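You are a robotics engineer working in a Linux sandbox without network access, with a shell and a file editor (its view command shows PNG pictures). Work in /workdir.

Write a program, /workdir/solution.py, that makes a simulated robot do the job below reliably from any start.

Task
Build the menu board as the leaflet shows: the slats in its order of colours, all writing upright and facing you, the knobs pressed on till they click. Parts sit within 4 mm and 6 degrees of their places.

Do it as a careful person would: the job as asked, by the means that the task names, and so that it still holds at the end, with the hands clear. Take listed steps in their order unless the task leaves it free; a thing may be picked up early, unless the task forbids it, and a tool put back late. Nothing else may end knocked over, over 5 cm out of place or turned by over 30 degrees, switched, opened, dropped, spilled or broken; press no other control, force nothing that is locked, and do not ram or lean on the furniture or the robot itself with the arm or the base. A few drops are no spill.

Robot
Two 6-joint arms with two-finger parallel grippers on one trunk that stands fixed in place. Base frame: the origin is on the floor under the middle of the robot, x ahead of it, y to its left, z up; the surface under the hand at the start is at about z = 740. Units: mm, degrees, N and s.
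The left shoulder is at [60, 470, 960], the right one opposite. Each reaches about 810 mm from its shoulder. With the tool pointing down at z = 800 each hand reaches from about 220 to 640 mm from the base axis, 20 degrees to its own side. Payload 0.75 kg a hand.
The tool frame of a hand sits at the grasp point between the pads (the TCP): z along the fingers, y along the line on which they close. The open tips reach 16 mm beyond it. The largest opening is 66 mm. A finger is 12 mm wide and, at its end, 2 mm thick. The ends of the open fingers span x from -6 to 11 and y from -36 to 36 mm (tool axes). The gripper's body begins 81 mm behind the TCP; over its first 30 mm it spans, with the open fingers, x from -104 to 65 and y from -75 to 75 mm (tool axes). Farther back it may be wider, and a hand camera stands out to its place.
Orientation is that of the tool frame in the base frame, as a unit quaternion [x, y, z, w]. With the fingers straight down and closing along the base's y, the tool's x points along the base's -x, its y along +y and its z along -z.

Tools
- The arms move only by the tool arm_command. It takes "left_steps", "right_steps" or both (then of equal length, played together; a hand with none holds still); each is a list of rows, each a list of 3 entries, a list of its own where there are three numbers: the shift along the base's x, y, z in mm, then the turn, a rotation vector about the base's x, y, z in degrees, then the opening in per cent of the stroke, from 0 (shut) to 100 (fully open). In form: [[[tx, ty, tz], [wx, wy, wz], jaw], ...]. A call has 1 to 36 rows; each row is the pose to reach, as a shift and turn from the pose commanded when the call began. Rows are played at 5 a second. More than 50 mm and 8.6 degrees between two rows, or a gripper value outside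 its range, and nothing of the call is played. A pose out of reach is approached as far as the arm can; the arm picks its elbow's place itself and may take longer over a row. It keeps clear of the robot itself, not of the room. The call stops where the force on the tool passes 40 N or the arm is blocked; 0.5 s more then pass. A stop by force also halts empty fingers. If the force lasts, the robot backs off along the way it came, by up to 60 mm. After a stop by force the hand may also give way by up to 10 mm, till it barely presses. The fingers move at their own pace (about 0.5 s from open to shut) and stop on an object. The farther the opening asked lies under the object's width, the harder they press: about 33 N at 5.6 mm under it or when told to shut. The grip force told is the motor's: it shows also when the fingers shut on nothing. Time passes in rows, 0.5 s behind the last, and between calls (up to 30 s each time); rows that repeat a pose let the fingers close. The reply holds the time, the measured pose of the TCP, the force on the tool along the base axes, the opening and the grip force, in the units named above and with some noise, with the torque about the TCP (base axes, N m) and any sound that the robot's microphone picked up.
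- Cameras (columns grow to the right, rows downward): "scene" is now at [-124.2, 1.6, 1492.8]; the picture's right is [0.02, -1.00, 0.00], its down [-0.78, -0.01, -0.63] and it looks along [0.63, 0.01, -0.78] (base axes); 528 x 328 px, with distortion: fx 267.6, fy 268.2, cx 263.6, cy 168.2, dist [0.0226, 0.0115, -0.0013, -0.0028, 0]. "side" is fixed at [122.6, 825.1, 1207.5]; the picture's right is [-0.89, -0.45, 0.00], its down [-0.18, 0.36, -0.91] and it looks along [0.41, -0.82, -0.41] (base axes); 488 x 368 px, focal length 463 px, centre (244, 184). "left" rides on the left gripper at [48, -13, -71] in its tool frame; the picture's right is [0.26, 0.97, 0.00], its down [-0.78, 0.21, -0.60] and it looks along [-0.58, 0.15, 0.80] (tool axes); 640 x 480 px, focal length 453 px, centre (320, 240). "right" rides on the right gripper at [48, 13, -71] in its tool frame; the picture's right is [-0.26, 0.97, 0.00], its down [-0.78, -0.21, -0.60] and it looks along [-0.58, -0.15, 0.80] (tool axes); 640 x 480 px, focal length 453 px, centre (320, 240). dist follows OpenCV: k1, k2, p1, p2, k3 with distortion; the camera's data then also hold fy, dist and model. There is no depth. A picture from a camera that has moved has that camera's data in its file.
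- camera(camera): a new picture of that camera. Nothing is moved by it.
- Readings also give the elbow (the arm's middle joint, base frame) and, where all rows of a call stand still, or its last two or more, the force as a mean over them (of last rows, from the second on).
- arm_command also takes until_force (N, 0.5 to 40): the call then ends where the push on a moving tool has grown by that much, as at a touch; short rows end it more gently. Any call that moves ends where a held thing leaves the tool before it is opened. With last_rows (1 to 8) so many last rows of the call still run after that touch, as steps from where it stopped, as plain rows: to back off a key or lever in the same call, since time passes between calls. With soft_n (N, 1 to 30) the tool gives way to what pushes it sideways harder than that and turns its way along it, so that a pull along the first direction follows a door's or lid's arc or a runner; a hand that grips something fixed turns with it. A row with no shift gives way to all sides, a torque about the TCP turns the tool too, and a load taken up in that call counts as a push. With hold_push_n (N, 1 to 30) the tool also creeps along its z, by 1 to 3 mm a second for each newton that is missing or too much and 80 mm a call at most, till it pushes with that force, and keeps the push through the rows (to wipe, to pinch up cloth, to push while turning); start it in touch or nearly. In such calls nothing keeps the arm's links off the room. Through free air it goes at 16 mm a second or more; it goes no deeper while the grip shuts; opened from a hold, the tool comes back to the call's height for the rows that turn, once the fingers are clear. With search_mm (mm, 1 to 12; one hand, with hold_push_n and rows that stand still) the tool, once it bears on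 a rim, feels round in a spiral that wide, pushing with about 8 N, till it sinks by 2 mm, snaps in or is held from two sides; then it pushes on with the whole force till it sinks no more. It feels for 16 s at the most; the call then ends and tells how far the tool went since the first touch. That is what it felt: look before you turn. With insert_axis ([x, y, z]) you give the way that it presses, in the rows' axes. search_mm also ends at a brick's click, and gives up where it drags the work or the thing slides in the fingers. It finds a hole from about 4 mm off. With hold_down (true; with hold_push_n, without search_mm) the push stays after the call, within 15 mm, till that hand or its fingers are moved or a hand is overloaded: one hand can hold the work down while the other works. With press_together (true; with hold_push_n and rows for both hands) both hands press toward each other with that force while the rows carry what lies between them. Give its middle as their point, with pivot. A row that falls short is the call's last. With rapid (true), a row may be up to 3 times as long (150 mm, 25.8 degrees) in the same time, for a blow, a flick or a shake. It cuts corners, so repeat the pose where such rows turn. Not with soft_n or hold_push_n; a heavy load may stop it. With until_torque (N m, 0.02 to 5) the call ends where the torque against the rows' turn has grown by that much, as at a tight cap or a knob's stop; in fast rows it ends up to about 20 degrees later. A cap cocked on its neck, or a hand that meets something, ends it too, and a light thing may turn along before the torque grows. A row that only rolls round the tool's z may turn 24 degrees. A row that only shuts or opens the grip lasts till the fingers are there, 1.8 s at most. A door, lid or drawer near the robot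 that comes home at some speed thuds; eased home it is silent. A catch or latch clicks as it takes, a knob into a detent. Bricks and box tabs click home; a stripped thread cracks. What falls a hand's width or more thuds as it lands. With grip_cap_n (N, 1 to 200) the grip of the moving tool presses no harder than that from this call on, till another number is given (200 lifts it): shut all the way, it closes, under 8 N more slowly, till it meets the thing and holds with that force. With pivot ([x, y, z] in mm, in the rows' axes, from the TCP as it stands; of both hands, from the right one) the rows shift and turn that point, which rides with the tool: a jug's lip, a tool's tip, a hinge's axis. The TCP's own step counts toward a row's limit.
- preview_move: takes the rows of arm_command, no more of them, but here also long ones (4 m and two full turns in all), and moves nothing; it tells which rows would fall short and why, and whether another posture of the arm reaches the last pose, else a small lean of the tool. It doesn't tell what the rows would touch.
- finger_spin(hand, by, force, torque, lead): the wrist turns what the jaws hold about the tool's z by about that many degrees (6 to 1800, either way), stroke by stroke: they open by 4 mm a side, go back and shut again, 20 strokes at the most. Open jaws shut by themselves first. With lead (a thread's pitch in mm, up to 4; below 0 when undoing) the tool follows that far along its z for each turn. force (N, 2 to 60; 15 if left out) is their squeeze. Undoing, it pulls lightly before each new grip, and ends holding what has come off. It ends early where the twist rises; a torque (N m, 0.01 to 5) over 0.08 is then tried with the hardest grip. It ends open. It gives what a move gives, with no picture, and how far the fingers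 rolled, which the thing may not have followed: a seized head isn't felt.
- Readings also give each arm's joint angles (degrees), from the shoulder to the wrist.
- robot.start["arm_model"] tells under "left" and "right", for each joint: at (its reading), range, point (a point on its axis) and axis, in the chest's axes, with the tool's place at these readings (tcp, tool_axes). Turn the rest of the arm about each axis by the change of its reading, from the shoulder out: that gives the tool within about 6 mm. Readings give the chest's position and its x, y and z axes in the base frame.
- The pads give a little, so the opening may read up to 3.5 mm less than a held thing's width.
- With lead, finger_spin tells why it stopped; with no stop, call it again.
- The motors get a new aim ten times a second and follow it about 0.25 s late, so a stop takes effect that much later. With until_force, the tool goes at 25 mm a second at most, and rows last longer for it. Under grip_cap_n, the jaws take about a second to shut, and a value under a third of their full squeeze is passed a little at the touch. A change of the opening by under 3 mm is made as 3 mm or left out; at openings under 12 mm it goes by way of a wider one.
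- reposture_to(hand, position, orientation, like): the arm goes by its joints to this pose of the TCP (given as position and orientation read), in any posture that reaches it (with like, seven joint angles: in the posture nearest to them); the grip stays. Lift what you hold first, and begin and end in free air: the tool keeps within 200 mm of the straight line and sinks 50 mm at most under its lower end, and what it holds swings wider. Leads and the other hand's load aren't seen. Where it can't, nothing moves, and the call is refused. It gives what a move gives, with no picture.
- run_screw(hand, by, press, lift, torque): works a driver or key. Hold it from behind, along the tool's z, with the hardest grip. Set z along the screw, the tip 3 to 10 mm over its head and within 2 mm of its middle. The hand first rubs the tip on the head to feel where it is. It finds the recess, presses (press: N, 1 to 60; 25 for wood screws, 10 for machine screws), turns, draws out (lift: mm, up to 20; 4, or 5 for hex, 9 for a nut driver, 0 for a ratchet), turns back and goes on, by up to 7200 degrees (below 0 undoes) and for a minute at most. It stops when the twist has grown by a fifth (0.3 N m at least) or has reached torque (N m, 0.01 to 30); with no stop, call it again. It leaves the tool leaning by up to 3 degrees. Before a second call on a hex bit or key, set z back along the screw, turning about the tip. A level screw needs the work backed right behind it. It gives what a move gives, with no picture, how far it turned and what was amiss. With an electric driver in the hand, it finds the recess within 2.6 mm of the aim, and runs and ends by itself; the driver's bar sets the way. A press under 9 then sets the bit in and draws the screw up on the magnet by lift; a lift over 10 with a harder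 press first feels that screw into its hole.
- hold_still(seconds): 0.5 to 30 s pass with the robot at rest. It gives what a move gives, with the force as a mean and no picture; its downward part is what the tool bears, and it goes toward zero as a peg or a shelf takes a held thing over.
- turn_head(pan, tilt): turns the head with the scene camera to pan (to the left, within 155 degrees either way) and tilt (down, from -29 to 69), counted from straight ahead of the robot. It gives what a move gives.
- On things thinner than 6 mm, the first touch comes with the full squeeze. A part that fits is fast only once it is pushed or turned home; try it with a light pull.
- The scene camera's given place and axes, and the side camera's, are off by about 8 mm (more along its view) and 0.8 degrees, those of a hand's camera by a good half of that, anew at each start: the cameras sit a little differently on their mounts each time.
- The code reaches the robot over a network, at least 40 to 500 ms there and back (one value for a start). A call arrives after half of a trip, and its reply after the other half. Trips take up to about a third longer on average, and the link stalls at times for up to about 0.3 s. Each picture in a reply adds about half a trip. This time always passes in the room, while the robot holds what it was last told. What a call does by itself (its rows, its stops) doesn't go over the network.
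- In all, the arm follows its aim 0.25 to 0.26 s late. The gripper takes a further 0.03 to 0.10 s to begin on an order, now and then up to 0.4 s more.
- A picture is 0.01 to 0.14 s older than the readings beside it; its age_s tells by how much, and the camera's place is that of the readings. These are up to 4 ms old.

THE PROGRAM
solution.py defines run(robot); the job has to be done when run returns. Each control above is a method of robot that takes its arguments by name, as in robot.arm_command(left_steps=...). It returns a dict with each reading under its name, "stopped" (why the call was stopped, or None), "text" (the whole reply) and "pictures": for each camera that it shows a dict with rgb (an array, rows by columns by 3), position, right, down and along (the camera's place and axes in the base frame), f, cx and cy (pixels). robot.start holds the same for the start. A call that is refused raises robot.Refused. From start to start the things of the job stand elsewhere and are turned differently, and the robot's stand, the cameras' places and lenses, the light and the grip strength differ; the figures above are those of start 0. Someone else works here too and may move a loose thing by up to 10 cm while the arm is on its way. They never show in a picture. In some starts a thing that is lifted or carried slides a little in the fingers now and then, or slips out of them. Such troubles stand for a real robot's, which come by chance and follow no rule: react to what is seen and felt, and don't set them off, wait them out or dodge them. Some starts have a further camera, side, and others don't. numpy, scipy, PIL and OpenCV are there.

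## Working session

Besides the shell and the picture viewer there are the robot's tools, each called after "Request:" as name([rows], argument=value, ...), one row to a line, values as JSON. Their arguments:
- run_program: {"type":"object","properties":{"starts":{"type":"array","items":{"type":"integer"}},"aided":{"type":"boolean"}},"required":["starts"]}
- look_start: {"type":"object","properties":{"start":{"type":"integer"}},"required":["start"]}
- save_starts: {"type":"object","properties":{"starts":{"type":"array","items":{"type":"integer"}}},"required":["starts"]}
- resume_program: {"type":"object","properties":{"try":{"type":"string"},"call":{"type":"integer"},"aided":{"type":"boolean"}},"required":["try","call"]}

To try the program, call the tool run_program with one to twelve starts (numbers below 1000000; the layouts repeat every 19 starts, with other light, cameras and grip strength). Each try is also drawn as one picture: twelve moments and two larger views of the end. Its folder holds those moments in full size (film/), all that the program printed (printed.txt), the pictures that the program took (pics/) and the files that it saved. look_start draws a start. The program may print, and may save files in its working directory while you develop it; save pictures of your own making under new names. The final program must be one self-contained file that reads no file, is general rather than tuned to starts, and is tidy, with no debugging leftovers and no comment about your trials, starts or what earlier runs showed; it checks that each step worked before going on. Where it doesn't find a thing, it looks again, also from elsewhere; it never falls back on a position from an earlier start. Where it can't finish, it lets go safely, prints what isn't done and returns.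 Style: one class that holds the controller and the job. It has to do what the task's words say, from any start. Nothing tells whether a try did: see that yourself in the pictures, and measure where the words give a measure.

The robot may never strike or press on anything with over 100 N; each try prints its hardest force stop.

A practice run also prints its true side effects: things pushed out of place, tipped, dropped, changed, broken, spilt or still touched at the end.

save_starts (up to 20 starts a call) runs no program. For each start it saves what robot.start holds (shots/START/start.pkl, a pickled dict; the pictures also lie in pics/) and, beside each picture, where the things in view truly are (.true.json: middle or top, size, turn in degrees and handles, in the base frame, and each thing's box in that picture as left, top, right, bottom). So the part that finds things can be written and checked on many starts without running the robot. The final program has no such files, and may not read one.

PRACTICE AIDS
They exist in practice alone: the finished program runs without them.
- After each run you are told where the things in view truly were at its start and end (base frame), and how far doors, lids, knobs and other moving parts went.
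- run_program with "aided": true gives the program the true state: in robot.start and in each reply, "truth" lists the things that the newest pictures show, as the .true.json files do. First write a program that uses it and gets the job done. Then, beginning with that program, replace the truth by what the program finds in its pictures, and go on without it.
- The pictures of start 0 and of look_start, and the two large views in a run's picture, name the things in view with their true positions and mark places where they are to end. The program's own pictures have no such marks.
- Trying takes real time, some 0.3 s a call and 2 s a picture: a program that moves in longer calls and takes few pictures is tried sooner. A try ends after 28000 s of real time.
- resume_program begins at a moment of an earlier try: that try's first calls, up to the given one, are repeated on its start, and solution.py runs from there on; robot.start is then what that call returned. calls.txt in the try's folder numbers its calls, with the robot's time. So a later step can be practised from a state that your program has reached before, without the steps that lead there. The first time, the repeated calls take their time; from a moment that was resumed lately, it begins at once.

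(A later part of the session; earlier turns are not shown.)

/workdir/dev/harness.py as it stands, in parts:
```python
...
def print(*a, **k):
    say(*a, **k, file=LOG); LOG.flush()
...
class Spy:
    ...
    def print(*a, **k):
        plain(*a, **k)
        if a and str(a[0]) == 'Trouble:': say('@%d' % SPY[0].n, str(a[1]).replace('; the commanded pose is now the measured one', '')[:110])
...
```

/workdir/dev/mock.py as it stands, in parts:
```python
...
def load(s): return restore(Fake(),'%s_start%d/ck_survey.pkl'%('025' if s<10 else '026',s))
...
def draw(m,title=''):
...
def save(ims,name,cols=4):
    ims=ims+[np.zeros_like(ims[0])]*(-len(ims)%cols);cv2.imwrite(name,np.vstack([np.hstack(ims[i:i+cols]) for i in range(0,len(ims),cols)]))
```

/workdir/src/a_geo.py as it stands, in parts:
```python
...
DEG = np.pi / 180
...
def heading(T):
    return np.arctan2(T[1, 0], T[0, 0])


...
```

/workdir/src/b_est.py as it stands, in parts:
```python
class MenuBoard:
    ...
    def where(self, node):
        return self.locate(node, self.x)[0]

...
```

```bash
cd /workdir; cat src/d_move.py; cat dev/ed.py dev/replay.py dev/harness.py
```

```text
    # ------------------------------------------------------------ planning

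    def other(self, hand):
        return self.left if hand is self.right else self.right

    def joints(self, hand, T):
        """The joint readings at which the tool truly is at the frames T."""
        error, wander = self.x[hand.arm.slot], self.x[hand.tool.slot]
        q = inverse(inv(self.where(hand.base)) @ T @ inv(frame(wander[:3], rot(wander[3:]))), error[12:])
        true = q - error[:6] - error[6:12] * weight_levers(q)
        true[q[:, 2] < CROOK + 0.05, 2] = 0
        return true

    def arm_balls(self, hand, q, gap=None):
        """Balls round the gripper, the forearm and the upper arm, for joint readings (n, 6)."""
        error, base = self.x[hand.arm.slot], self.where(hand.base)
        tool, points, _ = forward(q + error[:6] + error[6:12] * weight_levers(q + error[:6]), error[12:])
        shoulder, elbow, wrist = np.moveaxis(apply(base, points[:, 1:4]), 1, 0)
        links = np.concatenate([np.linspace(shoulder, elbow, 6, axis=1), np.linspace(elbow, wrist, 9, axis=1)], 1)
        gripper = carried(base @ tool, gripper_balls(hand.gap if gap is None else gap, hand.side))
        return np.concatenate([gripper, np.pad(links, ((0, 0), (0, 0), (0, 1)), constant_values=42)], 1)

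    def room_at(self, centres, things, radii=0.0):
        """How far (at most 60 mm) balls are from the nearest of the things."""
        gaps = np.full(len(centres), 60.0) + radii
        for thing in things:
            local, corners = apply(inv(self.where(thing)), centres), corners_of(thing.solids)
            near = np.flatnonzero(np.maximum(corners[0] - local, local - corners[-1]).max(1) < gaps)
            for body in thing.solids if len(near) else ():
                outside = np.abs(local[near] - body.middle) - body.half
                gaps[near] = np.minimum(gaps[near], np.linalg.norm(np.maximum(outside, 0), axis=1) + np.minimum(outside.max(1), 0))
        return gaps - radii

    def clearance(self, hand, q, gap=None, ignore=(), laden=True, alone=False):
        """The room in mm (at most 60) that is left round the arm and its load, for joint readings (n, 6)."""
        balls = self.arm_balls(hand, q, gap)
        own = np.linalg.norm(balls[:, :-15, None, :3] - balls[:, None, -9:-2, :3], axis=-1) - balls[:, :-15, None, 3]
        room = np.where(own.min((1, 2)) < 32, -1.0, 60.0)
        if hand.load and laden:
            error = self.x[hand.arm.slot]
            tool = self.where(hand.base) @ forward(q + error[:6] + error[6:12] * weight_levers(q + error[:6]), error[12:])[0]
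            balls = np.concatenate([carried(tool @ inv(self.where(hand.tool)) @ self.where(hand.load), thing_balls(hand.load.solids)), balls], 1)
        centres, radii = balls[:, :-15, :3], balls[0, :-15, 3]
        stand = (np.abs(centres - self.STAND.middle) - self.STAND.half).max(-1)
        blind = len(hand.visited) < 2 or any(post not in self.things for post in self.posts)  # then it keeps above the tallest part
        room = np.minimum(room, (np.minimum(stand, np.minimum(centres[..., 2] - TABLE - 210 * blind, centres[..., 1] - self.WALL)) - radii).min(1))
        centres, radii = balls[..., :3].reshape(-1, 3), balls[..., 3].ravel()
        gaps = self.room_at(centres, [thing for thing in self.things if thing is not hand.load and thing not in ignore], radii)
        if not alone:
            theirs = self.arm_balls(self.other(hand), self.other(hand).q[None])[0]
            theirs, big = theirs[theirs[:, 3] > 7], radii > 7
            gaps[big] = np.minimum(gaps[big], (cdist(centres[big], theirs[:, :3]) - theirs[:, 3]).min(1) - radii[big] - 35)
        return np.minimum(room, gaps.reshape(len(q), -1).min(1))

    STAND, WALL = box((-300, 175), (-700, 700), (0, 840), PLAIN), -635.0

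    def route(self, hand, goal, margin):
        """Joint readings on a free way to `goal`. Near its ends the way may be as narrow as they are."""
        ends = np.array([hand.q, goal])
        narrow = self.clearance(hand, ends) - 2
        if narrow[1] < -2:
            raise Failed(f"the {hand.name} arm has no room where it should go")

        def free(q):
            away = cdist(q * SWEEP, ends * SWEEP)
            least = np.maximum(narrow + 0.12 * away, np.minimum(narrow + 0.4 * away, 0)).min(1)
            return (self.clearance(hand, q) >= np.minimum(least, margin)) & ((slack(q) > 0) | (away.min(1) < 60))

        def line(a, b):
            return np.linspace(a, b, int(np.linalg.norm((b - a) * SWEEP) / 16) + 2)

        if free(line(*ends)).all():
            return line(*ends)[1:]
        tools = hand.shoulder @ forward(ends)[0]
        for count in (60, 250):
            raised = [inverse(inv(hand.shoulder) @ frame(height * Z) @ tools) for height in (25, 50, 90, 150, 220)]
            scattered = ends[0] + self.random.uniform(-0.1, 1.1, (count, 1)) * (ends[1] - ends[0]) + self.random.normal(
                (0, -0.25, 0, 0, 0, 0), np.array([0.2, 0.25, 0.3, 0.25, 0.3, 0.3]) * (count / 60) ** 0.4, (count, 6))
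            nodes = np.vstack(raised + [scattered])
            nodes = np.vstack([ends, nodes[free(nodes)]])
            cost, checked = cdist(nodes * SWEEP, nodes * SWEEP) ** 1.05 + 15, {}
            while len(checked) < 2 * count:
                distance, before = dijkstra(cost, indices=0, return_predecessors=True)
                if np.isinf(distance[1]):
                    break
                way = [1]
                while way[0]:
                    way.insert(0, before[way[0]])
                for a, b in zip(way, way[1:]):
                    if (a, b) not in checked:
                        checked[a, b] = free(line(nodes[a], nodes[b])).all()
                    if not checked[a, b]:
                        cost[a, b] = cost[b, a] = 0
                        break
                else:
                    return np.vstack([line(nodes[a], nodes[b])[1:] for a, b in zip(way, way[1:])])
        raise Failed(f"the {hand.name} arm finds no free way")

    def viewpoints(self, hand, points, distance, margin, low):
        """Joint readings from which the hand's camera sees the points well, best first, unlike its last ones."""
        n = 5000
        bearing, rise = self.random.uniform(-np.pi, np.pi, n), np.arcsin(self.random.uniform(np.sin(low * DEG), 1, n))
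        R = rot(np.outer(bearing, Z)) @ rot(np.outer(np.pi / 2 + rise, Y)) @ rot(np.outer(self.random.uniform(-np.pi, np.pi, n), Z))
        far = distance * self.random.uniform(0.9, 1.4, n)
        cameras = frame(points.mean(0) - far[:, None] * (R @ (0, -0.2, 0.98)), R)
        mount = inv(self.where(hand.tool)) @ self.where(hand.camera)
        q = self.joints(hand, cameras @ inv(mount))
        q, cameras, far = (value[slack(q) > 4 * DEG] for value in (q, cameras, far))
        local = apply(inv(cameras), points)
        fingers = carried(inv(mount), gripper_balls(hand.gap, hand.side))
        shown = (np.abs(local[..., :2]) < local[..., 2:] * (0.64, 0.47)).all(-1) & ~behind_balls(0 * Z, local, fingers[fingers[:, 2] > 25] + (0, 0, 0, 1))
        cost = 0.5 * far / distance + np.linalg.norm((q - hand.q) * SWEEP, axis=1) / 4000
        for earlier in hand.visited[-5:]:
            cost += np.exp(-np.linalg.norm(q - earlier, axis=1) ** 2 / (45 * DEG) ** 2)
        best = np.argsort(cost - 2 * shown.mean(1))[:150]
        best = best[self.clearance(hand, q[best]) > margin][:50] if len(best) else best
        placed = self.placed(self.things)
        theirs = self.arm_balls(self.other(hand), self.other(hand).q[None])[0]
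        for k in best:
            eye = cameras[k, :3, 3]
            shown[k] &= (cast(eye, points - eye, placed)[0] > 1 - 25 / far[k]) & ~behind_balls(eye, points, theirs, 100)
        return q[sorted((k for k in best if shown[k].any()), key=lambda k: cost[k] - 2 * shown[k].mean())]

    # ------------------------------------------------------------ moving

    def take_reading(self, reply):
        self.reading = reply
        self.heard += "".join(sound for sound in ("snap", "click") if sound in reply["text"])
        for hand in self.hands:
            self.moved_to(hand, self.read_joints(hand))
            hand.gap = reply[hand.name + "_finger_gap"]

    def send(self, hand, frames, **options):
        """Plays commanded tool frames, one to a row."""
        rows = [hand.command]
        for T in frames:
            distance, angle = apart(rows[-1], T)
            rows += list(between(rows[-1], T, np.linspace(0, 1, int(max(distance / 45, angle / (8 * DEG))) + 2)[1:]))
        for first in range(1, len(rows), 36):
            steps = [[(T - hand.command)[:3, 3].tolist(), (rotvec(T[:3, :3] @ hand.command[:3, :3].T) / DEG).tolist(), hand.jaw] for T in rows[first:first + 36]]
            self.take_reading(self.robot.arm_command(**{hand.name + "_steps": steps}, **options))
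            hand.command = rows[first + len(steps) - 1]
            if self.reading["stopped"]:
                hand.command = self.read_pose(hand)
                raise Failed(f"the {hand.name} arm was stopped: {self.reading['stopped']}")

    def take_command(self, hand):
        """Draws the hand up and in a little by a move to a stated pose, so that its commanded pose is known."""
        hand.command = now = self.read_pose(hand)
        inward = (hand.shoulder - now)[:3, 3] * (1, 1, 0)
        for share in (0, 0.04, 0.1):
            T = frame(20 * Z + share * inward) @ now
            with contextlib.suppress(self.robot.Refused):
                self.take_reading(self.robot.reposture_to(hand=hand.name, position=T[:3, 3].tolist(), like=list(self.reading[hand.name + "_joint angles"]),
                                                          orientation=Rotation.from_matrix(T[:3, :3]).as_quat().tolist()))
                hand.command = T
                return

    def drag_terms(self, q, way):
        """Each joint trails its command by an offset, by friction against its way, and by its sag."""
        return np.stack([np.ones(6), way, weight_levers(q[None])[0]], 1)

    def follow(self, hand, path, learn=True):
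        """Moves through the joint readings `path`, commanding each joint ahead by what it trails."""
        commands, last, driven = [], hand.q, np.zeros(6, bool)
        for q in path:
            moving = np.abs(q - last) > 0.07 * DEG
            hand.way, last, driven = np.where(moving, np.sign(q - last), hand.way), np.where(moving, q, last), driven | moving
            commands.append(last + (self.drag_terms(q, hand.way) * hand.drag).sum(1))
        self.send(hand, hand.shoulder @ forward(np.array(commands + commands[-1:]))[0])
        for j, terms in enumerate(self.drag_terms(hand.q, hand.way) if learn else ()):
            doubt = hand.drag_doubt[j]
            doubt += np.diag(np.square([0.05, 0.02, 0.02]))
            gain = doubt @ terms / (terms @ doubt @ terms + (0.15 if driven[j] else 0.4) ** 2)
            hand.drag[j] += gain * np.clip(last[j] - hand.q[j], -2 * DEG, 2 * DEG)
            doubt -= np.outer(gain, terms @ doubt)

    def inch(self, hand, point, shift, yaw=0.0):
        """Shifts a point that rides on the tool a little, by the elbow and the wrist alone, which move the finest."""
        _, points, axes = (value[0] for value in forward(hand.q[None] + self.x[hand.arm.slot][:6]))
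        motion = np.c_[np.cross(axes, point - apply(self.where(hand.base), points)), axes[:, 2]]
        change = np.r_[0, 0, np.linalg.solve(motion[2:].T, np.r_[shift, yaw])]
        way = np.where(np.abs(change) > 0.04 * DEG, np.sign(change), hand.way) * (0, 0, 1, 1, 1, 1)
        q = inverse(inv(hand.shoulder) @ hand.command[None]) + change + (way - hand.way) * hand.drag[:, 1] * (1, 1, 0.7, 0.7, 0.7, 0.7)
        hand.way = way
        self.send(hand, hand.shoulder @ forward(q)[0])

    def travel(self, hand, goal, margin=22):
        path = self.route(hand, goal, margin)
        self.follow(hand, path[(len(path) - 1) % 3::3])

    def glide(self, hand, T, step=12, **options):
        """Moves the tool straight to where it truly is at T."""
        now = self.where(hand.tool)
        distance, angle = apart(now, T)
        path = self.joints(hand, between(now, T, np.linspace(0, 1, int(max(distance, 200 * angle) / step) + 2)[1:]))
        if slack(path).min() < -3 * DEG:
            raise Failed(f"the {hand.name} arm can't reach")
        self.follow(hand, path, **options)

    def set_gap(self, hand, gap, **options):
        hand.jaw = float(np.clip(gap / 0.66, 0, 100))
        self.send(hand, [hand.command] * 4, **options)

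A,B,C,D,E,F=['/workdir/src/'+x for x in('a_geo.py','b_est.py','c_find.py','d_move.py','e_hand.py','f_foot.py')]
H='/workdir/dev/harness.py'
def sub(path, old, new):
    s=open(path).read(); assert s.count(old)==1,(path,old,s.count(old))
    open(path,'w').write(s.replace(old,new))
def between_(path, a, b, new):
    s=open(path).read(); i=s.index(a); j=s.index(b,i) if b else len(s)
    open(path,'w').write(s[:i]+new+s[j:])
exec(open('/workdir/dev/t15.py').read())
import glob,re
from PIL import Image
def pics(run):
    d='/workdir/runs/'+run
    calls=[int(l.split()[0]) for l in open(d+'/calls.txt') if l.split()[-1]=='camera']
    fs=sorted((f for f in glob.glob(d+'/pics/*.png') if not os.path.basename(f).startswith('000_')),key=lambda f:int(os.path.basename(f).split('_')[0]))
    return dict(zip(calls,fs))
class Replay:
    n=0;truth=[]
    class Refused(Exception): pass
    def hold_still(s,seconds): return s.reading
    def camera(s,camera): return {'pictures':{camera:s.data}}
def take(m,f,gap=None):
    r=m.robot;r.data=json.load(open(f[:-3]+'json'));r.data['rgb']=np.array(Image.open(f).convert('RGB'))
    name=os.path.basename(f)[:-4].split('_')[1]
    if name=='scene': return m.picture()
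    h=getattr(m,name);T=camera_frame(r.data)@inv(h.camera.pose)
    r.reading=dict(m.reading);r.reading[name+'_position']=T[:3,3];r.reading[name+'_orientation']=Rotation.from_matrix(T[:3,:3]).as_quat();r.reading['text']=''
    if gap is not None: r.reading[name+'_finger_gap']=gap
    return m.picture(h)
def steps_of(run):
    d='/workdir/runs/'+run;cks=sorted(int(f[-8:-4]) for f in glob.glob(d+'/ck_[0-9][0-9][0-9][0-9].pkl'))
    for l in open(d+'/log.txt'):
        g=re.match(r'(FIT|ASIDE|DRAG) (\w+) call (\d+)',l)
        if g and int(g[3])-1 in cks: yield g[1],g[2],int(g[3])
def ends_stat(m,v,t):
    e=m.expected_edges(v,[t],m.x)
    if len(e.owner)<3: return np.zeros(6,int)
    px,mo=m.predict(v,[t],e,m.x);off=edge_offsets(v,e,px,np.full(len(px),3.));hit=np.abs(off)<0.3+2*np.hypot(0.4,0.15*v.f[0]/e.depth);out=[hit.sum(),len(hit)]
    for a in (0,1):
        d=mo[:,:,t.slot.start+a];k=np.abs((d*e.normal).sum(1))>0.6*np.linalg.norm(d,axis=1);out+=[(hit&k).sum(),k.sum()]
    return np.array(out)


# ================================================================= development harness
import json, pickle, time, sys, os
LOG = open('log.txt', 'w') if __name__ != 'offline' else sys.stdout
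say = print
def print(*a, **k):
    say(*a, **k, file=LOG); LOG.flush()
import types
sys.modules['sol'] = types.ModuleType('sol'); sys.modules['sol'].Record = Record; Record.__module__ = 'sol'
np.set_printoptions(precision=2, suppress=True, linewidth=200)


SPY = [None]; VERBOSE = False
class Spy:
    def __init__(self, robot):
        SPY[0] = self
        self._r = robot; self.start = robot.start; self.Refused = robot.Refused; self.n = 0; self.truth = {}; self.last = robot.start

    def __getattr__(self, name):
        f = getattr(self._r, name)
        def call(**k):
            self.n += 1
            r = f(**k)
            if name != 'camera': self.last = r
            if r.get('truth') is not None and name == 'camera': self.truth = r['truth']
            extra = [l for l in r['text'].split('\n') if not l.startswith(('t:', 'left_', 'right_', 'chest', 'head pan', 'truth')) and l.strip() and 'allow a turn' not in l and 'every row is' not in l and 'stops so far' not in l]
            if extra and name != 'camera': print('   [%d %s]' % (self.n, name), ' | '.join(extra)[:400])
            return r
        return call


def overlay(m, view, name):
    im = cv2.resize(np.uint8(view.rgb[:, :, ::-1]), None, fx=1 if view.hand else 2, fy=1 if view.hand else 2, interpolation=cv2.INTER_CUBIC)
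    k = 1 if view.hand else 2
    things = m.things + view.fingers
    e = m.expected_edges(view, things, m.x)
    if len(e.owner):
        px = project(view, e.points)[0]; off = edge_offsets(view, e, px, np.full(len(px), 3.))
        for p, o in zip(px, off):
            q = ((p + .5) * k - .5) * 16
            cv2.circle(im, (int(q[0]), int(q[1])), 18, (0, 0, 255) if np.isnan(o) else (0, 255, 0) if abs(o) < 1.2 else (255, 0, 255), -1, cv2.LINE_AA, 4)
    cv2.imwrite(name + '.jpg', im)


def from_truth(m, things):
    by = {}
    for t in things: by.setdefault(t['name'], []).append(t)
    T = lambda t: frame(t['centre'], rot(t['yaw'] * DEG * Z))
    flat = spread((3, 3, 0.1), (0.05, 0.05, 1.5))
    m.foot = m.add('foot', None, T(by['menu board foot'][0]), flat); m.rail = m.add('rail', None, T(by['top rail'][0]), flat)
    m.knobs = [m.add('knob', None, T(t), flat) for t in by['post knob']]
    m.posts = [m.add('post', None, T(t), flat) for t in by['grooved post']]
    m.slats = {(n, c): m.add(n, None, T(t), spread((3, 3, 0.2), (0.7, 0.1, 1.5)), c) for n in ('dish', 'price') for t, c in zip(by[n + ' slat'], (YELLOW, BLUE, RED, GREEN))}
    for n, k in (('dish rack', 'dish slat'), ('price rack', 'price slat'), ('post rack', 'grooved post')):
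        c = np.mean([t['centre'] for t in by[k]], 0); c[2] = 740
        m.add(n, None, frame(c, rot(by[k][0]['yaw'] * DEG * Z)), flat)


def show(T):
    return '%s yaw %.1f tilt %.1f' % (T[:3, 3].round(1), heading(T) / DEG, np.arccos(np.clip(T[2, 2], -1, 1)) / DEG)



def checkpoint(m, name):
    d = {k: v for k, v in vars(m).items() if k != 'robot'}
    d['reading'] = {k: v for k, v in d['reading'].items() if k != 'pictures'}
    pickle.dump((m.robot.n, d), open('ck_%s.pkl' % name, 'wb'))


def restore(r, path, cls=None):
    m = (cls or MenuBoard).__new__(cls or MenuBoard); r.n, d = pickle.load(open('/workdir/runs/' + path, 'rb')); vars(m).update(d); m.robot = r
    if not hasattr(m, 'fitted'): m.fitted = []; m.heard = ''; m.front = min(apply(m.where(t), corners_of(t.solids))[:, 0].min() for t in m.things)
    if not hasattr(m, 'pressed'):
        m.pressed = {}; m.setbacks = 0
        for h in m.hands: h.plan = None
    return m


def corners(m, t):
    p = np.vstack([b.points for b in t.solids]); return apply(m.where(t), np.array(list(itertools.product(*zip(p.min(0), p.max(0))))))


def look(m, h, tag=''):
    v = m.picture(h); m.study(v); overlay(m, v, 'v%03d%s' % (m.robot.n, tag))
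    print('  look', m.robot.n, h.name if h else 'scene', tag, [(t.kind, int(v.matched[t][0]), int(v.matched[t][1])) for t in m.things if v.matched.get(t, (0, 0))[1] > 9 and (not m.saw(v, t) or t.parent)])
    return v


def true_of(m, name, near=None):
    ts = [t for t in m.robot.truth if t['name'] == name]
    if near is not None: ts = sorted(ts, key=lambda t: np.linalg.norm(np.subtract(t['centre'], near)))[:1]
    return [(t['centre'], t['yaw'], t['tilt']) for t in ts]


def calibrate(m, n=6):
    for h in m.hands:
        T = frame(m.read_pose(h)[:3, 3] + 20 * Z, m.read_pose(h)[:3, :3])
        m.take_reading(m.robot.reposture_to(hand=h.name, position=T[:3, 3].tolist(), orientation=Rotation.from_matrix(T[:3, :3]).as_quat().tolist())); h.command = T
        v = m.picture(h); m.match(v, [h.tool])
    for h in m.hands: m.travel(h, PARKED, 40)
    for h in m.hands:
        seen = []
        near = [t for t in m.things if t.kind in (('dish rack', 'foot', 'rail') if h is m.left else ('price rack', 'post rack', 'foot'))]
        for i in range(n):
            Q = m.viewpoints(h, corners(m, near[i % 3]), 330 if i < 3 else 250, 50 if i < 3 else 30, seen, 45)
            m.travel(h, Q[0], 45 if i < 3 else 25); seen.append(Q[0])
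            v = m.picture(h)
            if i < 2: m.match(v, [h.tool])
            m.study(v)
        m.travel(h, PARKED)


NAMES={'foot':'menu board foot','rail':'top rail','knob':'post knob','post':'grooved post','dish':'dish slat','price':'price slat'}
def truth(m, t):
    T = m.where(t); c = [x for x in m.robot.truth if x['name'] == NAMES.get(t.kind)]
    if not c: return '(no truth)'
    c = min(c, key=lambda x: np.linalg.norm(x['centre'] - T[:3, 3])); return 'true %s yaw %.0f tilt %.0f' % (np.array(c['centre']), c['yaw'], c['tilt'])
def wrap_method(name):
    def deco(f):
        old = getattr(MenuBoard, name); setattr(MenuBoard, name, lambda m, *a, **k: f(old, m, *a, **k))
    return deco
def instrument():
    @wrap_method('study')
    def _(old, m, v):
        old(m, v)
        if not hasattr(v, 'done'): v.done = 1
        overlay(m, v, 'v%04d' % m.robot.n)
        bad = ' '.join('!%s:%d/%d' % (t.kind, *v.matched[t][:2]) for t in m.things if v.matched.get(t, (0, 0))[1] > 14 and not m.saw(v, t))
        if bad: print('    look', m.robot.n, v.hand.name if v.hand else 'scene', bad)
        return v
    @wrap_method('feel_way')
    def _(old, m, h, goal, entry, aside):
        n = m.robot.n; ok = old(m, h, goal, entry, aside); b = frame(BOTTOM[h.load.kind] * Z)
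        print('   feel', m.robot.n, ok, 'steps', m.robot.n - n, aside, (inv(goal @ b) @ m.where(h.load) @ b)[:3, 3] - (0, 0, entry), m.reading[h.name + '_ft_force']); return ok
    @wrap_method('check_load')
    def _(old, m, h):
        t = h.load; a = inv(m.where(h.tool)) @ m.where(t); v = old(m, h); d = frame(np.negative(PADS)) @ inv(m.where(h.tool)) @ m.where(t) @ inv(a) @ frame(PADS)
        if np.linalg.norm(d[:3, 3]) > 1.5 or np.linalg.norm(rotvec(d[:3, :3])) > 2 * DEG: print('   SLID', m.robot.n, t.kind, d[:3, 3], rotvec(d[:3, :3]) / DEG, 'gap', h.gap)
        if not m.saw(v, t): print('   UNSEEN', m.robot.n, t.kind)
        return v
    def step(old, m, p):
        t = p.thing if isinstance(p, Record) else m.foot
        print('DRAG' if t is m.foot else 'FIT' if p.base is m.foot else 'ASIDE', t.kind, 'call', m.robot.n, 't %.0f' % m.reading['t'], *((p.hand.name, 'cost %.0f low %.0f' % (p.cost, p.low), 'grip', show(p.grip)) if hasattr(p, 'hand') else ()))
        try: old(m, p)
        finally: print('   est', show(m.where(t)), truth(m, t), '| foot', show(m.where(m.foot)), truth(m, m.foot))
    @wrap_method('inch')
    def _(old, m, h, point, shift, yaw=0.):
        local = apply(inv(m.where(h.tool)), [point]); q = h.q; c = inverse(inv(h.shoulder) @ h.command[None])[0]; old(m, h, point, shift, yaw)
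        p = h.plan; rim = (m.where(p.base) @ p.place @ frame(BOTTOM[p.thing.kind] * Z))[:3, 3] + p.entry * Z
        print('      inch', h.name, p.thing.kind, 'at', point - rim, 'want', np.array(shift), 'got', apply(m.where(h.tool), local)[0] - point, 'dcmd', (inverse(inv(h.shoulder) @ h.command[None])[0] - c) / DEG, 'dq', (h.q - q) / DEG, 'lag', (c - q) / DEG, 'f', m.reading[h.name + '_ft_force'])
    for name in ('carry', 'drag'): wrap_method(name)(step)
    @wrap_method('press')
    def _(old, m, t):
        print('PRESS call', m.robot.n); return old(m, t)
    @wrap_method('advance')
    def _(old, m):
        checkpoint(m, '%04d' % m.robot.n); return old(m)
    @wrap_method('recover')
    def _(old, m):
        checkpoint(m, '%04dr' % m.robot.n); print('RECOVER call', m.robot.n); old(m)
    global print
    plain = print
    def print(*a, **k):
        plain(*a, **k)
        if a and str(a[0]) == 'Trouble:': say('@%d' % SPY[0].n, str(a[1]).replace('; the commanded pose is now the measured one', '')[:110])
def report(m):
    say('END fitted', len(m.fitted), 'pressed', list(m.pressed.values()), 'calls', m.robot.n); checkpoint(m, 'end'); m.robot.camera(camera='scene')
```

```bash
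cd /workdir; ls runs | tail -30; ls runs/036_start53 | head -50; cat dev/mock.py dev/t27.py
```

```text
030_start35
031_start35
032_start34
032_start37
032_start38
032_start39
032_start40
032_start41
032_start42
032_start43
033_start41
034_start41
035_start44
035_start45
035_start46
035_start47
035_start48
035_start49
035_start50
035_start51
036_start51
036_start52
036_start53
036_start54
036_start55
036_start56
036_start57
036_start58
036_start59
036_start60
calls.txt
ck_0000.pkl
ck_0048.pkl
ck_0072.pkl
ck_0097.pkl
ck_0102r.pkl
ck_0115.pkl
ck_0139.pkl
ck_0162.pkl
ck_0187.pkl
ck_0211.pkl
ck_0212r.pkl
ck_0217.pkl
ck_0240.pkl
ck_0241r.pkl
ck_0247.pkl
ck_0248r.pkl
ck_0251.pkl
ck_0252r.pkl
ck_0257.pkl
ck_0258r.pkl
ck_0261.pkl
ck_0284.pkl
ck_0307.pkl
ck_0330.pkl
ck_0353.pkl
ck_0376.pkl
ck_0399.pkl
ck_0422.pkl
ck_0445.pkl
ck_0468.pkl
ck_0491.pkl
ck_0514.pkl
ck_0537.pkl
ck_0560.pkl
ck_0583.pkl
ck_0606.pkl
ck_0629.pkl
ck_0652.pkl
ck_0675.pkl
ck_0698.pkl
ck_0721.pkl
ck_0744.pkl
ck_0767.pkl
ck_0790.pkl
ck_0813.pkl
ck_0836.pkl
ck_0859.pkl
ck_0882.pkl
ck_0905.pkl
exec(open('/workdir/dev/t15.py').read())
def load(s): return restore(Fake(),'%s_start%d/ck_survey.pkl'%('025' if s<10 else '026',s))
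K=0.36
def px(p): return (int((560-p[1])*K*16),int((880-p[0])*K*16))
def poly(im,T,solids,col,fill=False):
    c=apply(T,corners_of(solids));h=cv2.convexHull(np.array([px(p) for p in c]))
    cv2.fillPoly(im,[h],col,cv2.LINE_AA,4) if fill else cv2.polylines(im,[h],True,col,1,cv2.LINE_AA,4)
def draw(m,title=''):
    im=np.full((int(720*K),int(1160*K),3),245,np.uint8)
    for h in m.hands: cv2.circle(im,px(h.shoulder[:3,3]),int(590*K*16),(200,200,200),1,cv2.LINE_AA,4)
    for t in m.things:
        col={'foot':(60,140,200),'rail':(0,160,0),'knob':(0,0,0),'leaflet':(220,200,200),'post':(0,0,200),'dish':(200,0,0),'price':(200,0,0)}.get(t.kind,(160,160,160))
        poly(im,m.where(t),t.solids,col,True)
        if t.kind in('foot','rail'): cv2.circle(im,px(apply(m.where(t),[(45,0,0)])[0]),32,(255,255,255),-1,cv2.LINE_AA,4)
    cv2.putText(im,title,(4,14),0,.45,(0,0,0));cv2.rectangle(im,(0,0),im.shape[1::-1],(0,0,0))
    return im
def save(ims,name,cols=4):
    ims=ims+[np.zeros_like(ims[0])]*(-len(ims)%cols);cv2.imwrite(name,np.vstack([np.hstack(ims[i:i+cols]) for i in range(0,len(ims),cols)]))
exec(open('mock.py').read())
ims=[]
for s in map(int,sys.argv[2:]):
    m=load(s);print('LAYOUT',s,'front %.0f'%m.front);t0=time.time();im=draw(m,str(s))
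    try:
      for it in range(12):
        mv=m.next_move()
        if not mv: break
        f,p=mv
        if f.__name__=='drag':
            poses=[st.pose for st in itertools.takewhile(lambda st: st.pinch,p[2:])];print('   drag',p[1].pinch.hand.name,len(poses),np.array(poses[-1])/(1,1,DEG))
            for q in poses: poly(im,on_table(*q,15),m.foot.solids,(120,180,230))
            poly(im,on_table(*q,15),m.foot.solids,(0,60,140))
            m.attach(m.foot,None,on_table(*(np.array(poses[-1])+np.random.normal(0,1,3)*(2,2,.8*DEG)),15),spread(0,0))
        else:
            print('   aside',p.thing.kind,p.hand.name,'cost %.0f'%p.cost,show(p.place),show(p.grip));m.attach(p.thing,None,p.place,spread(0,0));poly(im,p.place,p.thing.solids,(255,0,255))
    except Failed as e: print('FAILED',e)
    poly(im,m.where(m.foot),m.foot.solids,(0,0,255));ims.append(im);print('   time %.0f'%(time.time()-t0),flush=True)
    save(ims,sys.argv[1],5)
```

```bash
cd /workdir; head -120 runs/036_start53/log.txt | cut -c1-220; ls runs/036_start53/pics | head -5; ls runs/036_start53/*.png
```

```text
GUESS leaflet [0.9  0.59 0.58 0.43] [ 736. -238.] -87
GUESS dish rack [0.76 0.51 0.47 0.35] [452. 168.] -90
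GUESS post rack [0.72 0.51 0.48 0.46] [ 458. -494.] -87
GUESS price rack [0.59 0.4  0.39 0.37] [ 478. -354.] -81
GUESS foot [0.96 0.6  0.57 0.56] [390. -68.] -6
GUESS rail [0.9  0.73 0.72 0.65] [ 632. -122.] -79
GUESS knob [1.   0.98 0.97 0.  ] [ 464. -266.] -94
GUESS knob [0.98 0.97 0.  ] [ 270. -490.] -94
GUESS knob [0.97 0.  ] [ 334. -268.] -94
COLOURS (2, 4, 1, 3) 2.0
ORDER (1, 2, 4, 3) 0.0
ORDER (3, 2, 1, 4) 0.0
COLOURS (4, 3, 1, 2) 0.0
ORDER (1, 2, 3, 4) 1.17
COLOURS (4, 3, 1, 2) 0.0
COLOURS (3, 1, 4, 2) 1.0
    look 49 scene !dish:21/36
  way 11 [406.36 -82.44 -90.  ] strokes 2 ['knob'] ['rail']
ASIDE knob call 49 t 119 right cost 0 low 0 grip [ 3.  0. 13.] yaw 180.0 tilt 180.0
   est [ 289.9 -195.4  753. ] yaw -0.4 tilt 0.0 true [ 292. -195.  753.] yaw -51 tilt 0 | foot [378.6 -63.  755.1] yaw -6.7 tilt 0.0 true [379. -63. 755.] yaw -7 tilt 0
  way 11 [405.75 -82.23 -90.  ] strokes 2 [] ['rail']
  way 13 [390.47 -87.71 -90.  ] strokes 2 [] []
DRAG foot call 73 t 171
   drag [ 383.94 -107.74  -45.  ] [ 379.1 -115.9  755.1] yaw -41.1 tilt 0.6 [5.1, 1.2, -2.7]
   drag [357.97 -96.42 -60.  ] [ 359.6 -110.8  755.3] yaw -57.8 tilt 0.5 [-2.7, -8.2, 8.8]
   drag [355.84 -97.6  -62.15] [ 358.6 -104.   755.2] yaw -61.4 tilt 0.5 [5.4, -1.3, 0.1]
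   est [ 358.6 -103.7  755. ] yaw -61.9 tilt 0.0 true [ 359. -103.  755.] yaw -62 tilt 0 | foot [ 358.6 -103.7  755. ] yaw -61.9 tilt 0.0 true [ 359. -103.  755.] yaw -62 tilt 0
    look 98 scene !dish:21/36 !price:5/16
  way 6 [377.67 -73.81 -90.  ] strokes 1 [] ['rail']
ASIDE rail call 98 t 226 right cost 94 low 0 grip [-13.8   0.   16.4] yaw 180.0 tilt 170.0
    look 102 right !rail:0/180
   est [ 612.6 -117.4  753. ] yaw 99.7 tilt 0.0 true [630. -69. 753.] yaw 100 tilt 0 | foot [ 358.9 -103.5  755. ] yaw -62.0 tilt 0.0 true [ 359. -103.  755.] yaw -62 tilt 0
Trouble: the rail isn't where it was
RECOVER call 102
    look 106 scene !dish:20/36 !price:4/16 !price:5/16 !rail:34/51
    look 109 right !rail:140/199
    look 112 right !rail:104/141
    look 115 right !rail:109/174
GUESS rail [1.   0.67 0.65 0.58] [632. -70.] 100
    look 116 scene !dish:20/36 !price:4/16 !price:5/16
  way 6 [377.56 -73.86 -90.  ] strokes 1 [] ['rail']
  way 7 [401.15 -92.94 -90.  ] strokes 1 [] ['rail']
  way 5 [389.35 -95.9  -90.  ] strokes 1 ['knob'] ['rail']
ASIDE knob call 116 t 277 right cost 1 low 0 grip [-0. -3. 13.] yaw 90.0 tilt 180.0
   est [ 274.6 -270.5  753. ] yaw 179.8 tilt 0.0 true [ 278. -269.  753.] yaw -35 tilt 0 | foot [ 358.7 -103.5  755.2] yaw -61.9 tilt 0.0 true [ 359. -103.  755.] yaw -62 tilt 0
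    look 140 scene !dish:21/36 !post:12/21
  way 6 [377.63 -73.8  -90.  ] strokes 1 [] ['rail']
  way 5 [389.4  -95.85 -90.  ] strokes 1 [] ['rail']
  way 7 [401.18 -92.91 -90.  ] strokes 1 [] ['rail']
  way 7 [377.63 -98.8  -90.  ] strokes 1 [] ['rail']
  way 14 [358.37 -80.05 -90.  ] strokes 1 [] ['rail']
  way 13 [ 370.87 -101.7   -90.  ] strokes 1 [] ['rail']
  way 10 [423.05 -75.28 -90.  ] strokes 2 [] ['rail']
  way 6 [ 401.18 -117.91  -90.  ] strokes 1 [] ['rail']
  way 6 [ 395.87 -120.    -90.  ] strokes 1 [] ['rail']
  way 15 [ 380.18 -100.38  -90.  ] strokes 1 [] ['rail']
  way 8 [ 377.63 -123.8   -90.  ] strokes 1 [] ['rail']
  way 8 [343.98 -78.23 -90.  ] strokes 2 ['knob'] ['rail', 'knob']
ASIDE knob call 140 t 347 right cost 3 low 0 grip [ 0.6 -0.  13.4] yaw -0.0 tilt 160.0
   est [260.6 135.  753. ] yaw -89.8 tilt 0.0 true [260. 133. 753.] yaw -140 tilt 0 | foot [ 358.8 -103.5  755.2] yaw -61.9 tilt 0.0 true [ 359. -103.  755.] yaw -62 tilt 0
    look 163 scene !post rack:4/19 !price:7/15
  way 6 [377.68 -73.79 -90.  ] strokes 1 [] ['rail']
  way 5 [389.44 -95.85 -90.  ] strokes 1 [] ['rail']
  way 7 [401.21 -92.91 -90.  ] strokes 1 [] ['rail']
  way 7 [377.68 -98.79 -90.  ] strokes 1 [] ['rail']
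  way 14 [358.41 -80.04 -90.  ] strokes 1 [] ['rail']
  way 8 [344.03 -78.22 -90.  ] strokes 2 [] ['rail']
  way 6 [316.5  -89.09 -90.  ] strokes 1 [] ['rail']
  way 10 [411.32 -78.22 -90.  ] strokes 2 [] ['rail']
  way 13 [ 370.91 -101.7   -90.  ] strokes 1 [] ['rail']
  way 10 [423.09 -75.28 -90.  ] strokes 2 [] ['rail']
  way 12 [326.55 -71.36 -90.  ] strokes 2 [] ['rail']
  way 11 [280.41 -54.14 -90.  ] strokes 1 [] ['rail']
  way 10 [292.91 -75.79 -90.  ] strokes 1 [] ['rail']
  way 6 [ 401.21 -117.91  -90.  ] strokes 1 [] ['rail']
  way 6 [ 395.91 -120.    -90.  ] strokes 1 [] ['rail']
  way 6 [ 389.44 -120.85  -90.  ] strokes 1 [] ['rail']
  way 6 [328.26 -86.14 -90.  ] strokes 1 ['knob'] ['rail']
ASIDE knob call 163 t 408 right cost 1 low 0 grip [ 0.   1.2 13.4] yaw -90.0 tilt 170.0
    look 168 right !post rack:10/18
    look 171 right !post rack:10/18
   est [ 289.8 -330.9  753. ] yaw 90.2 tilt 0.0 true [ 293. -330.  753.] yaw -125 tilt 0 | foot [ 358.7 -103.5  755.2] yaw -61.9 tilt 0.0 true [ 359. -103.  755.] yaw -62 tilt 0
    look 188 scene !dish:20/36 !price:5/16
  way 6 [377.56 -73.86 -90.  ] strokes 1 [] ['rail']
  way 5 [389.32 -95.92 -90.  ] strokes 1 [] ['rail']
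  way 7 [401.07 -92.98 -90.  ] strokes 1 [] ['rail']
  way 10 [345.23 -81.17 -90.  ] strokes 1 [] ['rail']
  way 6 [328.19 -86.19 -90.  ] strokes 1 [] ['rail']
  way 7 [377.56 -98.86 -90.  ] strokes 1 [] ['rail']
  way 8 [343.92 -78.29 -90.  ] strokes 2 [] ['rail']
  way 6 [316.44 -89.12 -90.  ] strokes 1 [] ['rail']
  way 10 [411.21 -78.29 -90.  ] strokes 2 [] ['rail']
  way 10 [422.96 -75.35 -90.  ] strokes 2 [] ['rail']
  way 9 [ 345.23 -106.17  -90.  ] strokes 1 [] ['rail']
  way 11 [280.34 -54.18 -90.  ] strokes 1 [] ['rail']
  way 10 [292.84 -75.83 -90.  ] strokes 1 [] ['rail']
  way 5 [ 328.19 -111.19  -90.  ] strokes 1 [] ['rail']
  way 6 [ 401.07 -117.98  -90.  ] strokes 1 [] ['rail']
  way 6 [ 395.79 -120.07  -90.  ] strokes 1 [] ['rail']
  way 11 [ 364.64 -107.02  -90.  ] strokes 1 [] ['rail']
  way 8 [ 377.56 -123.86  -90.  ] strokes 1 [] ['rail']
  way 7 [ 316.44 -114.12  -90.  ] strokes 1 [] ['rail']
  way 9 [ 422.96 -100.35  -90.  ] strokes 2 [] ['rail']
  way 11 [299.31 -99.98 -90.  ] strokes 1 [] ['rail']
  way 16 [ 391.28 -117.06  -90.  ] strokes 1 [] ['rail']
  way 11 [431.87 -95.18 -90.  ] strokes 2 [] ['rail']
  way 11 [ 292.84 -100.83  -90.  ] strokes 1 [] ['rail']
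  way 13 [267.39  -5.89 -90.  ] strokes 1 ['knob'] ['rail', 'knob']
ASIDE knob call 188 t 481 left cost 0 low 0 grip [ 3.  0. 13.] yaw 180.0 tilt 180.0
    look 202 left !foot:33/60
   est [427.2 314.6 753. ] yaw 0.1 tilt 0.0 true [426. 312. 753.] yaw -51 tilt 0 | foot [ 358.7 -103.6  755.2] yaw -61.9 tilt 0.0 true [ 359. -103.  755.] yaw -62 tilt 0
    look 212 scene !dish:20/36 !price:3/16 !price:5/16
  way 6 [377.51 -73.89 -90.  ] strokes 1 [] ['rail']
  way 5 [389.28 -95.95 -90.  ] strokes 1 [] ['rail']
  way 7 [401.04 -93.01 -90.  ] strokes 1 [] ['rail']
  way 10 [345.16 -81.21 -90.  ] strokes 1 [] ['rail']
  way 6 [328.11 -86.24 -90.  ] strokes 1 [] ['rail']
  way 7 [377.51 -98.89 -90.  ] strokes 1 [] ['rail']
  way 8 [343.87 -78.32 -90.  ] strokes 2 [] ['rail']
  way 6 [316.34 -89.18 -90.  ] strokes 1 [] ['rail']
000_left.json
000_left.png
000_right.json
000_right.png
000_scene.json
runs/036_start53/film.png
```

```bash
cd /workdir; cat dev/t15.py; grep -n "FIT\|ASIDE\|DRAG\|Trouble\|way\|GONE" runs/032_start34/log.txt | head -50 | cut -c1-200
```

```text
import pickle,numpy as np,sys,glob,json,cv2
src=''.join(open(p).read() for p in sorted(glob.glob('/workdir/src/[a-y]_*.py')))+open('/workdir/dev/harness.py').read()
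__name__='offline';exec(src)
class Fake:
    n=0
    def camera(self,camera):
        d=json.load(open(self.file+'.json'));d['rgb']=cv2.imread(self.file+'.png')[:,:,::-1];return {'pictures':{camera:d}}
def shot(m,h,file):
    m.robot.file=file;d=json.load(open(file+'.json'))
    told=frame(d["position"], Rotation.from_matrix(np.column_stack([d["right"], d["down"], d["along"]])).as_matrix())
    T=told@inv(h.camera.pose);m.reading[h.name+'_position']=T[:3,3];m.reading[h.name+'_orientation']=Rotation.from_matrix(T[:3,:3]).as_quat()
    return m.picture(h)
def residuals(m,v,t):
    e=m.expected_edges(v,[t],m.x);px=project(v,e.points)[0];o=edge_offsets(v,e,px,np.full(len(px),4.))
    key=np.round(np.arctan2(e.normal[:,1],e.normal[:,0])/DEG/30).astype(int)*1000+e.solid
    for k in np.unique(key):
        s=key==k
        if s.sum()>2 and np.isfinite(o[s]).any(): print('  ',t.kind,'solid',e.solid[s][0],'n',s.sum(),'local',e.local[s].mean(0).round(),'depth %.0f'%e.depth[s].mean(),'off med %.2f sd %.2f'%(np.nanmedian(o[s]),np.nanstd(o[s])))
17:  way 14 [381.85 -79.38 -90.  ] strokes 3 [] []
18:DRAG foot call 51 t 114
23:  way 10 [384.01 -80.53 -90.  ] strokes 2 ['knob'] ['rail']
24:ASIDE knob call 73 t 155 right cost 0 low 0 grip [ 3.  0. 13.] yaw 180.0 tilt 180.0
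27:  way 10 [383.76 -80.38 -90.  ] strokes 2 [] []
28:DRAG foot call 96 t 197
33:  way 8 [404.55 -85.81 -90.  ] strokes 1 [] ['rail']
34:  way 7 [ 404.55 -110.81  -90.  ] strokes 1 [] []
35:DRAG foot call 118 t 231
40:  way 6 [417.13 -84.19 -90.  ] strokes 1 [] ['rail']
41:ASIDE rail call 141 t 282 right cost 62 low 0 grip [-6.2  0.  14.4] yaw -0.0 tilt 160.0
44:Trouble: the right arm was stopped: stopped in row 5 (right hand): the held thing left the tool; the commanded pose is now the measured one
48:  way 4 [423.66 -83.35 -89.36] strokes 1 [] ['rail']
49:ASIDE rail call 162 t 328 right cost 62 low 0 grip [-4.1  0.  15.6] yaw 180.0 tilt 140.0
52:Trouble: the right arm was stopped: stopped in row 5 (right hand): the held thing left the tool; the commanded pose is now the measured one
56:  way 4 [423.19 -83.43 -89.25] strokes 1 [] ['rail']
57:ASIDE rail call 184 t 375 right cost 51 low 0 grip [-7.6  0.   9.2] yaw -0.0 tilt 150.0
61:   GONE post rack 19.0 84.0
64:  way 4 [422.79 -83.51 -89.38] strokes 1 [] []
65:DRAG foot call 211 t 432
69:Trouble: the foot isn't where it was
72:   GONE foot 15.0 91.0
75:  way 21 [417.31 -81.88 -90.  ] strokes 2 [] []
76:DRAG foot call 228 t 470
84:  way 5 [ 399.29 -101.29  -90.  ] strokes 1 [] []
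85:DRAG foot call 259 t 530
91:  way 1 [405.09 -90.7  -89.08] strokes 0 [] []
92:FIT post call 283 t 574 right cost 3 low 0 grip [ 6.2  0.  40.4] yaw 180.0 tilt 160.0
114:FIT post call 336 t 642 right cost 0 low 0 grip [ 3.  0. 42.] yaw 180.0 tilt 180.0
126:FIT post call 372 t 682 right cost 0 low 0 grip [ 3.  0. 42.] yaw 180.0 tilt 180.0
145:FIT dish call 421 t 730 left cost 41 low 72 grip [-6.9  0.  18.3] yaw -0.0 tilt 155.0
154:FIT price call 456 t 775 right cost 36 low 72 grip [ 3.   0.  20.5] yaw 180.0 tilt 180.0
164:FIT dish call 492 t 824 left cost 23 low 33 grip [-6.9  0.  18.3] yaw -0.0 tilt 155.0
177:FIT price call 528 t 870 right cost 17 low 33 grip [ 2.1  0.  20.7] yaw 180.0 tilt 175.0
188:FIT dish call 565 t 918 left cost 8 low 5 grip [-6.9  0.  18.3] yaw -0.0 tilt 155.0
201:FIT price call 600 t 963 right cost 3 low 5 grip [ 2.1  0.  20.7] yaw 180.0 tilt 175.0
212:FIT dish call 637 t 1010 left cost 6 low 0 grip [-6.9  0.  18.3] yaw -0.0 tilt 155.0
224:FIT price call 672 t 1055 right cost 0 low 0 grip [ 3.   0.  20.5] yaw 180.0 tilt 180.0
234:FIT rail call 708 t 1099 right cost 6 low 0 grip [-4.7  0.  11.3] yaw -0.0 tilt 170.0
245:FIT knob call 742 t 1142 right cost 3 low 0 grip [ 0.6 -0.  13.4] yaw -0.0 tilt 160.0
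270:FIT knob call 798 t 1223 right cost 0 low 0 grip [ 3.  0. 13.] yaw 180.0 tilt 180.0
290:FIT knob call 849 t 1298 right cost 10 low 0 grip [-0.3 -1.2 13.4] yaw 75.0 tilt 170.0
```

```bash
cd /workdir/dev; cat > t40.py <<'F'
exec(open('mock.py').read())
ims=[]
for s in range(19):
    m=load(s);im=draw(m,str(s));ims.append(im)
    T=m.where(m.rail);F=m.where(m.foot)
    print(s,'rail',T[:2,3].round(),round(heading(T)/DEG),'dist',[round(np.linalg.norm((T-h.shoulder)[:2,3])) for h in m.hands],'foot',F[:2,3].round(),round(heading(F)/DEG),'knobs',[round(min(np.linalg.norm((m.where(k)-h.shoulder)[:2,3]) for h in m.hands)) for k in m.knobs],'racks',[round(min(np.linalg.norm((m.where(k)-h.shoulder)[:2,3]) for h in m.hands)) for k in m.racks.values()])
save(ims,'/tmp/layouts.png',4)
F
python3 t40.py
```

```text
0 rail [374.  34.] 96 dist [538, 593] foot [559.  -4.] -133 knobs [618, 394, 480] racks [405, 400, 511]
1 rail [254. 257.] -83 dist [289, 752] foot [496. -11.] -96 knobs [259, 492, 541] racks [380, 515, 455]
2 rail [288. 109.] 92 dist [427, 622] foot [571. -55.] 65 knobs [462, 529, 514] racks [434, 480, 558]
3 rail [360.   1.] 82 dist [557, 558] foot [540.  19.] -67 knobs [604, 426, 303] racks [393, 348, 436]
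4 rail [361. -39.] -88 dist [592, 526] foot [532.   0.] 131 knobs [257, 354, 525] racks [479, 414, 541]
5 rail [310. -26.] -97 dist [556, 510] foot [467.  27.] 65 knobs [363, 451, 218] racks [342, 466, 408]
6 rail [294.  52.] -94 dist [480, 572] foot [493. -19.] -111 knobs [273, 499, 228] racks [431, 422, 478]
7 rail [298. 163.] -92 dist [388, 676] foot [550.  39.] 65 knobs [389, 290, 329] racks [436, 497, 519]
8 rail [337. -20.] 88 dist [562, 529] foot [481. -46.] -70 knobs [316, 344, 310] racks [554, 522, 455]
9 rail [312. -43.] -90 dist [572, 496] foot [488. -16.] 48 knobs [564, 443, 352] racks [412, 308, 391]
10 rail [533. 139.] 160 dist [578, 771] foot [ 548. -100.] -179 knobs [279, 636, 378] racks [533, 460, 515]
11 rail [298.  17.] 89 dist [512, 542] foot [459.  41.] -83 knobs [492, 334, 433] racks [326, 310, 474]
12 rail [304. -48.] -116 dist [572, 488] foot [525. -32.] 77 knobs [215, 231, 236] racks [383, 459, 413]
13 rail [308.  56.] 89 dist [482, 582] foot [498.  80.] -141 knobs [401, 499, 448] racks [334, 395, 519]
14 rail [239. -55.] 80 dist [554, 452] foot [443.   1.] -95 knobs [233, 469, 323] racks [349, 321, 424]
15 rail [ 615. -115.] 100 dist [806, 659] foot [380. -62.] -6 knobs [448, 339, 203] racks [484, 382, 429]
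16 rail [381.  53.] 68 dist [527, 613] foot [535.  -3.] -83 knobs [417, 499, 281] racks [456, 418, 491]
17 rail [313.  30.] 91 dist [508, 560] foot [522.   5.] 92 knobs [492, 534, 585] racks [399, 388, 430]
18 rail [327. -34.] -73 dist [570, 511] foot [536. -11.] 77 knobs [196, 281, 492] racks [420, 406, 395]
```

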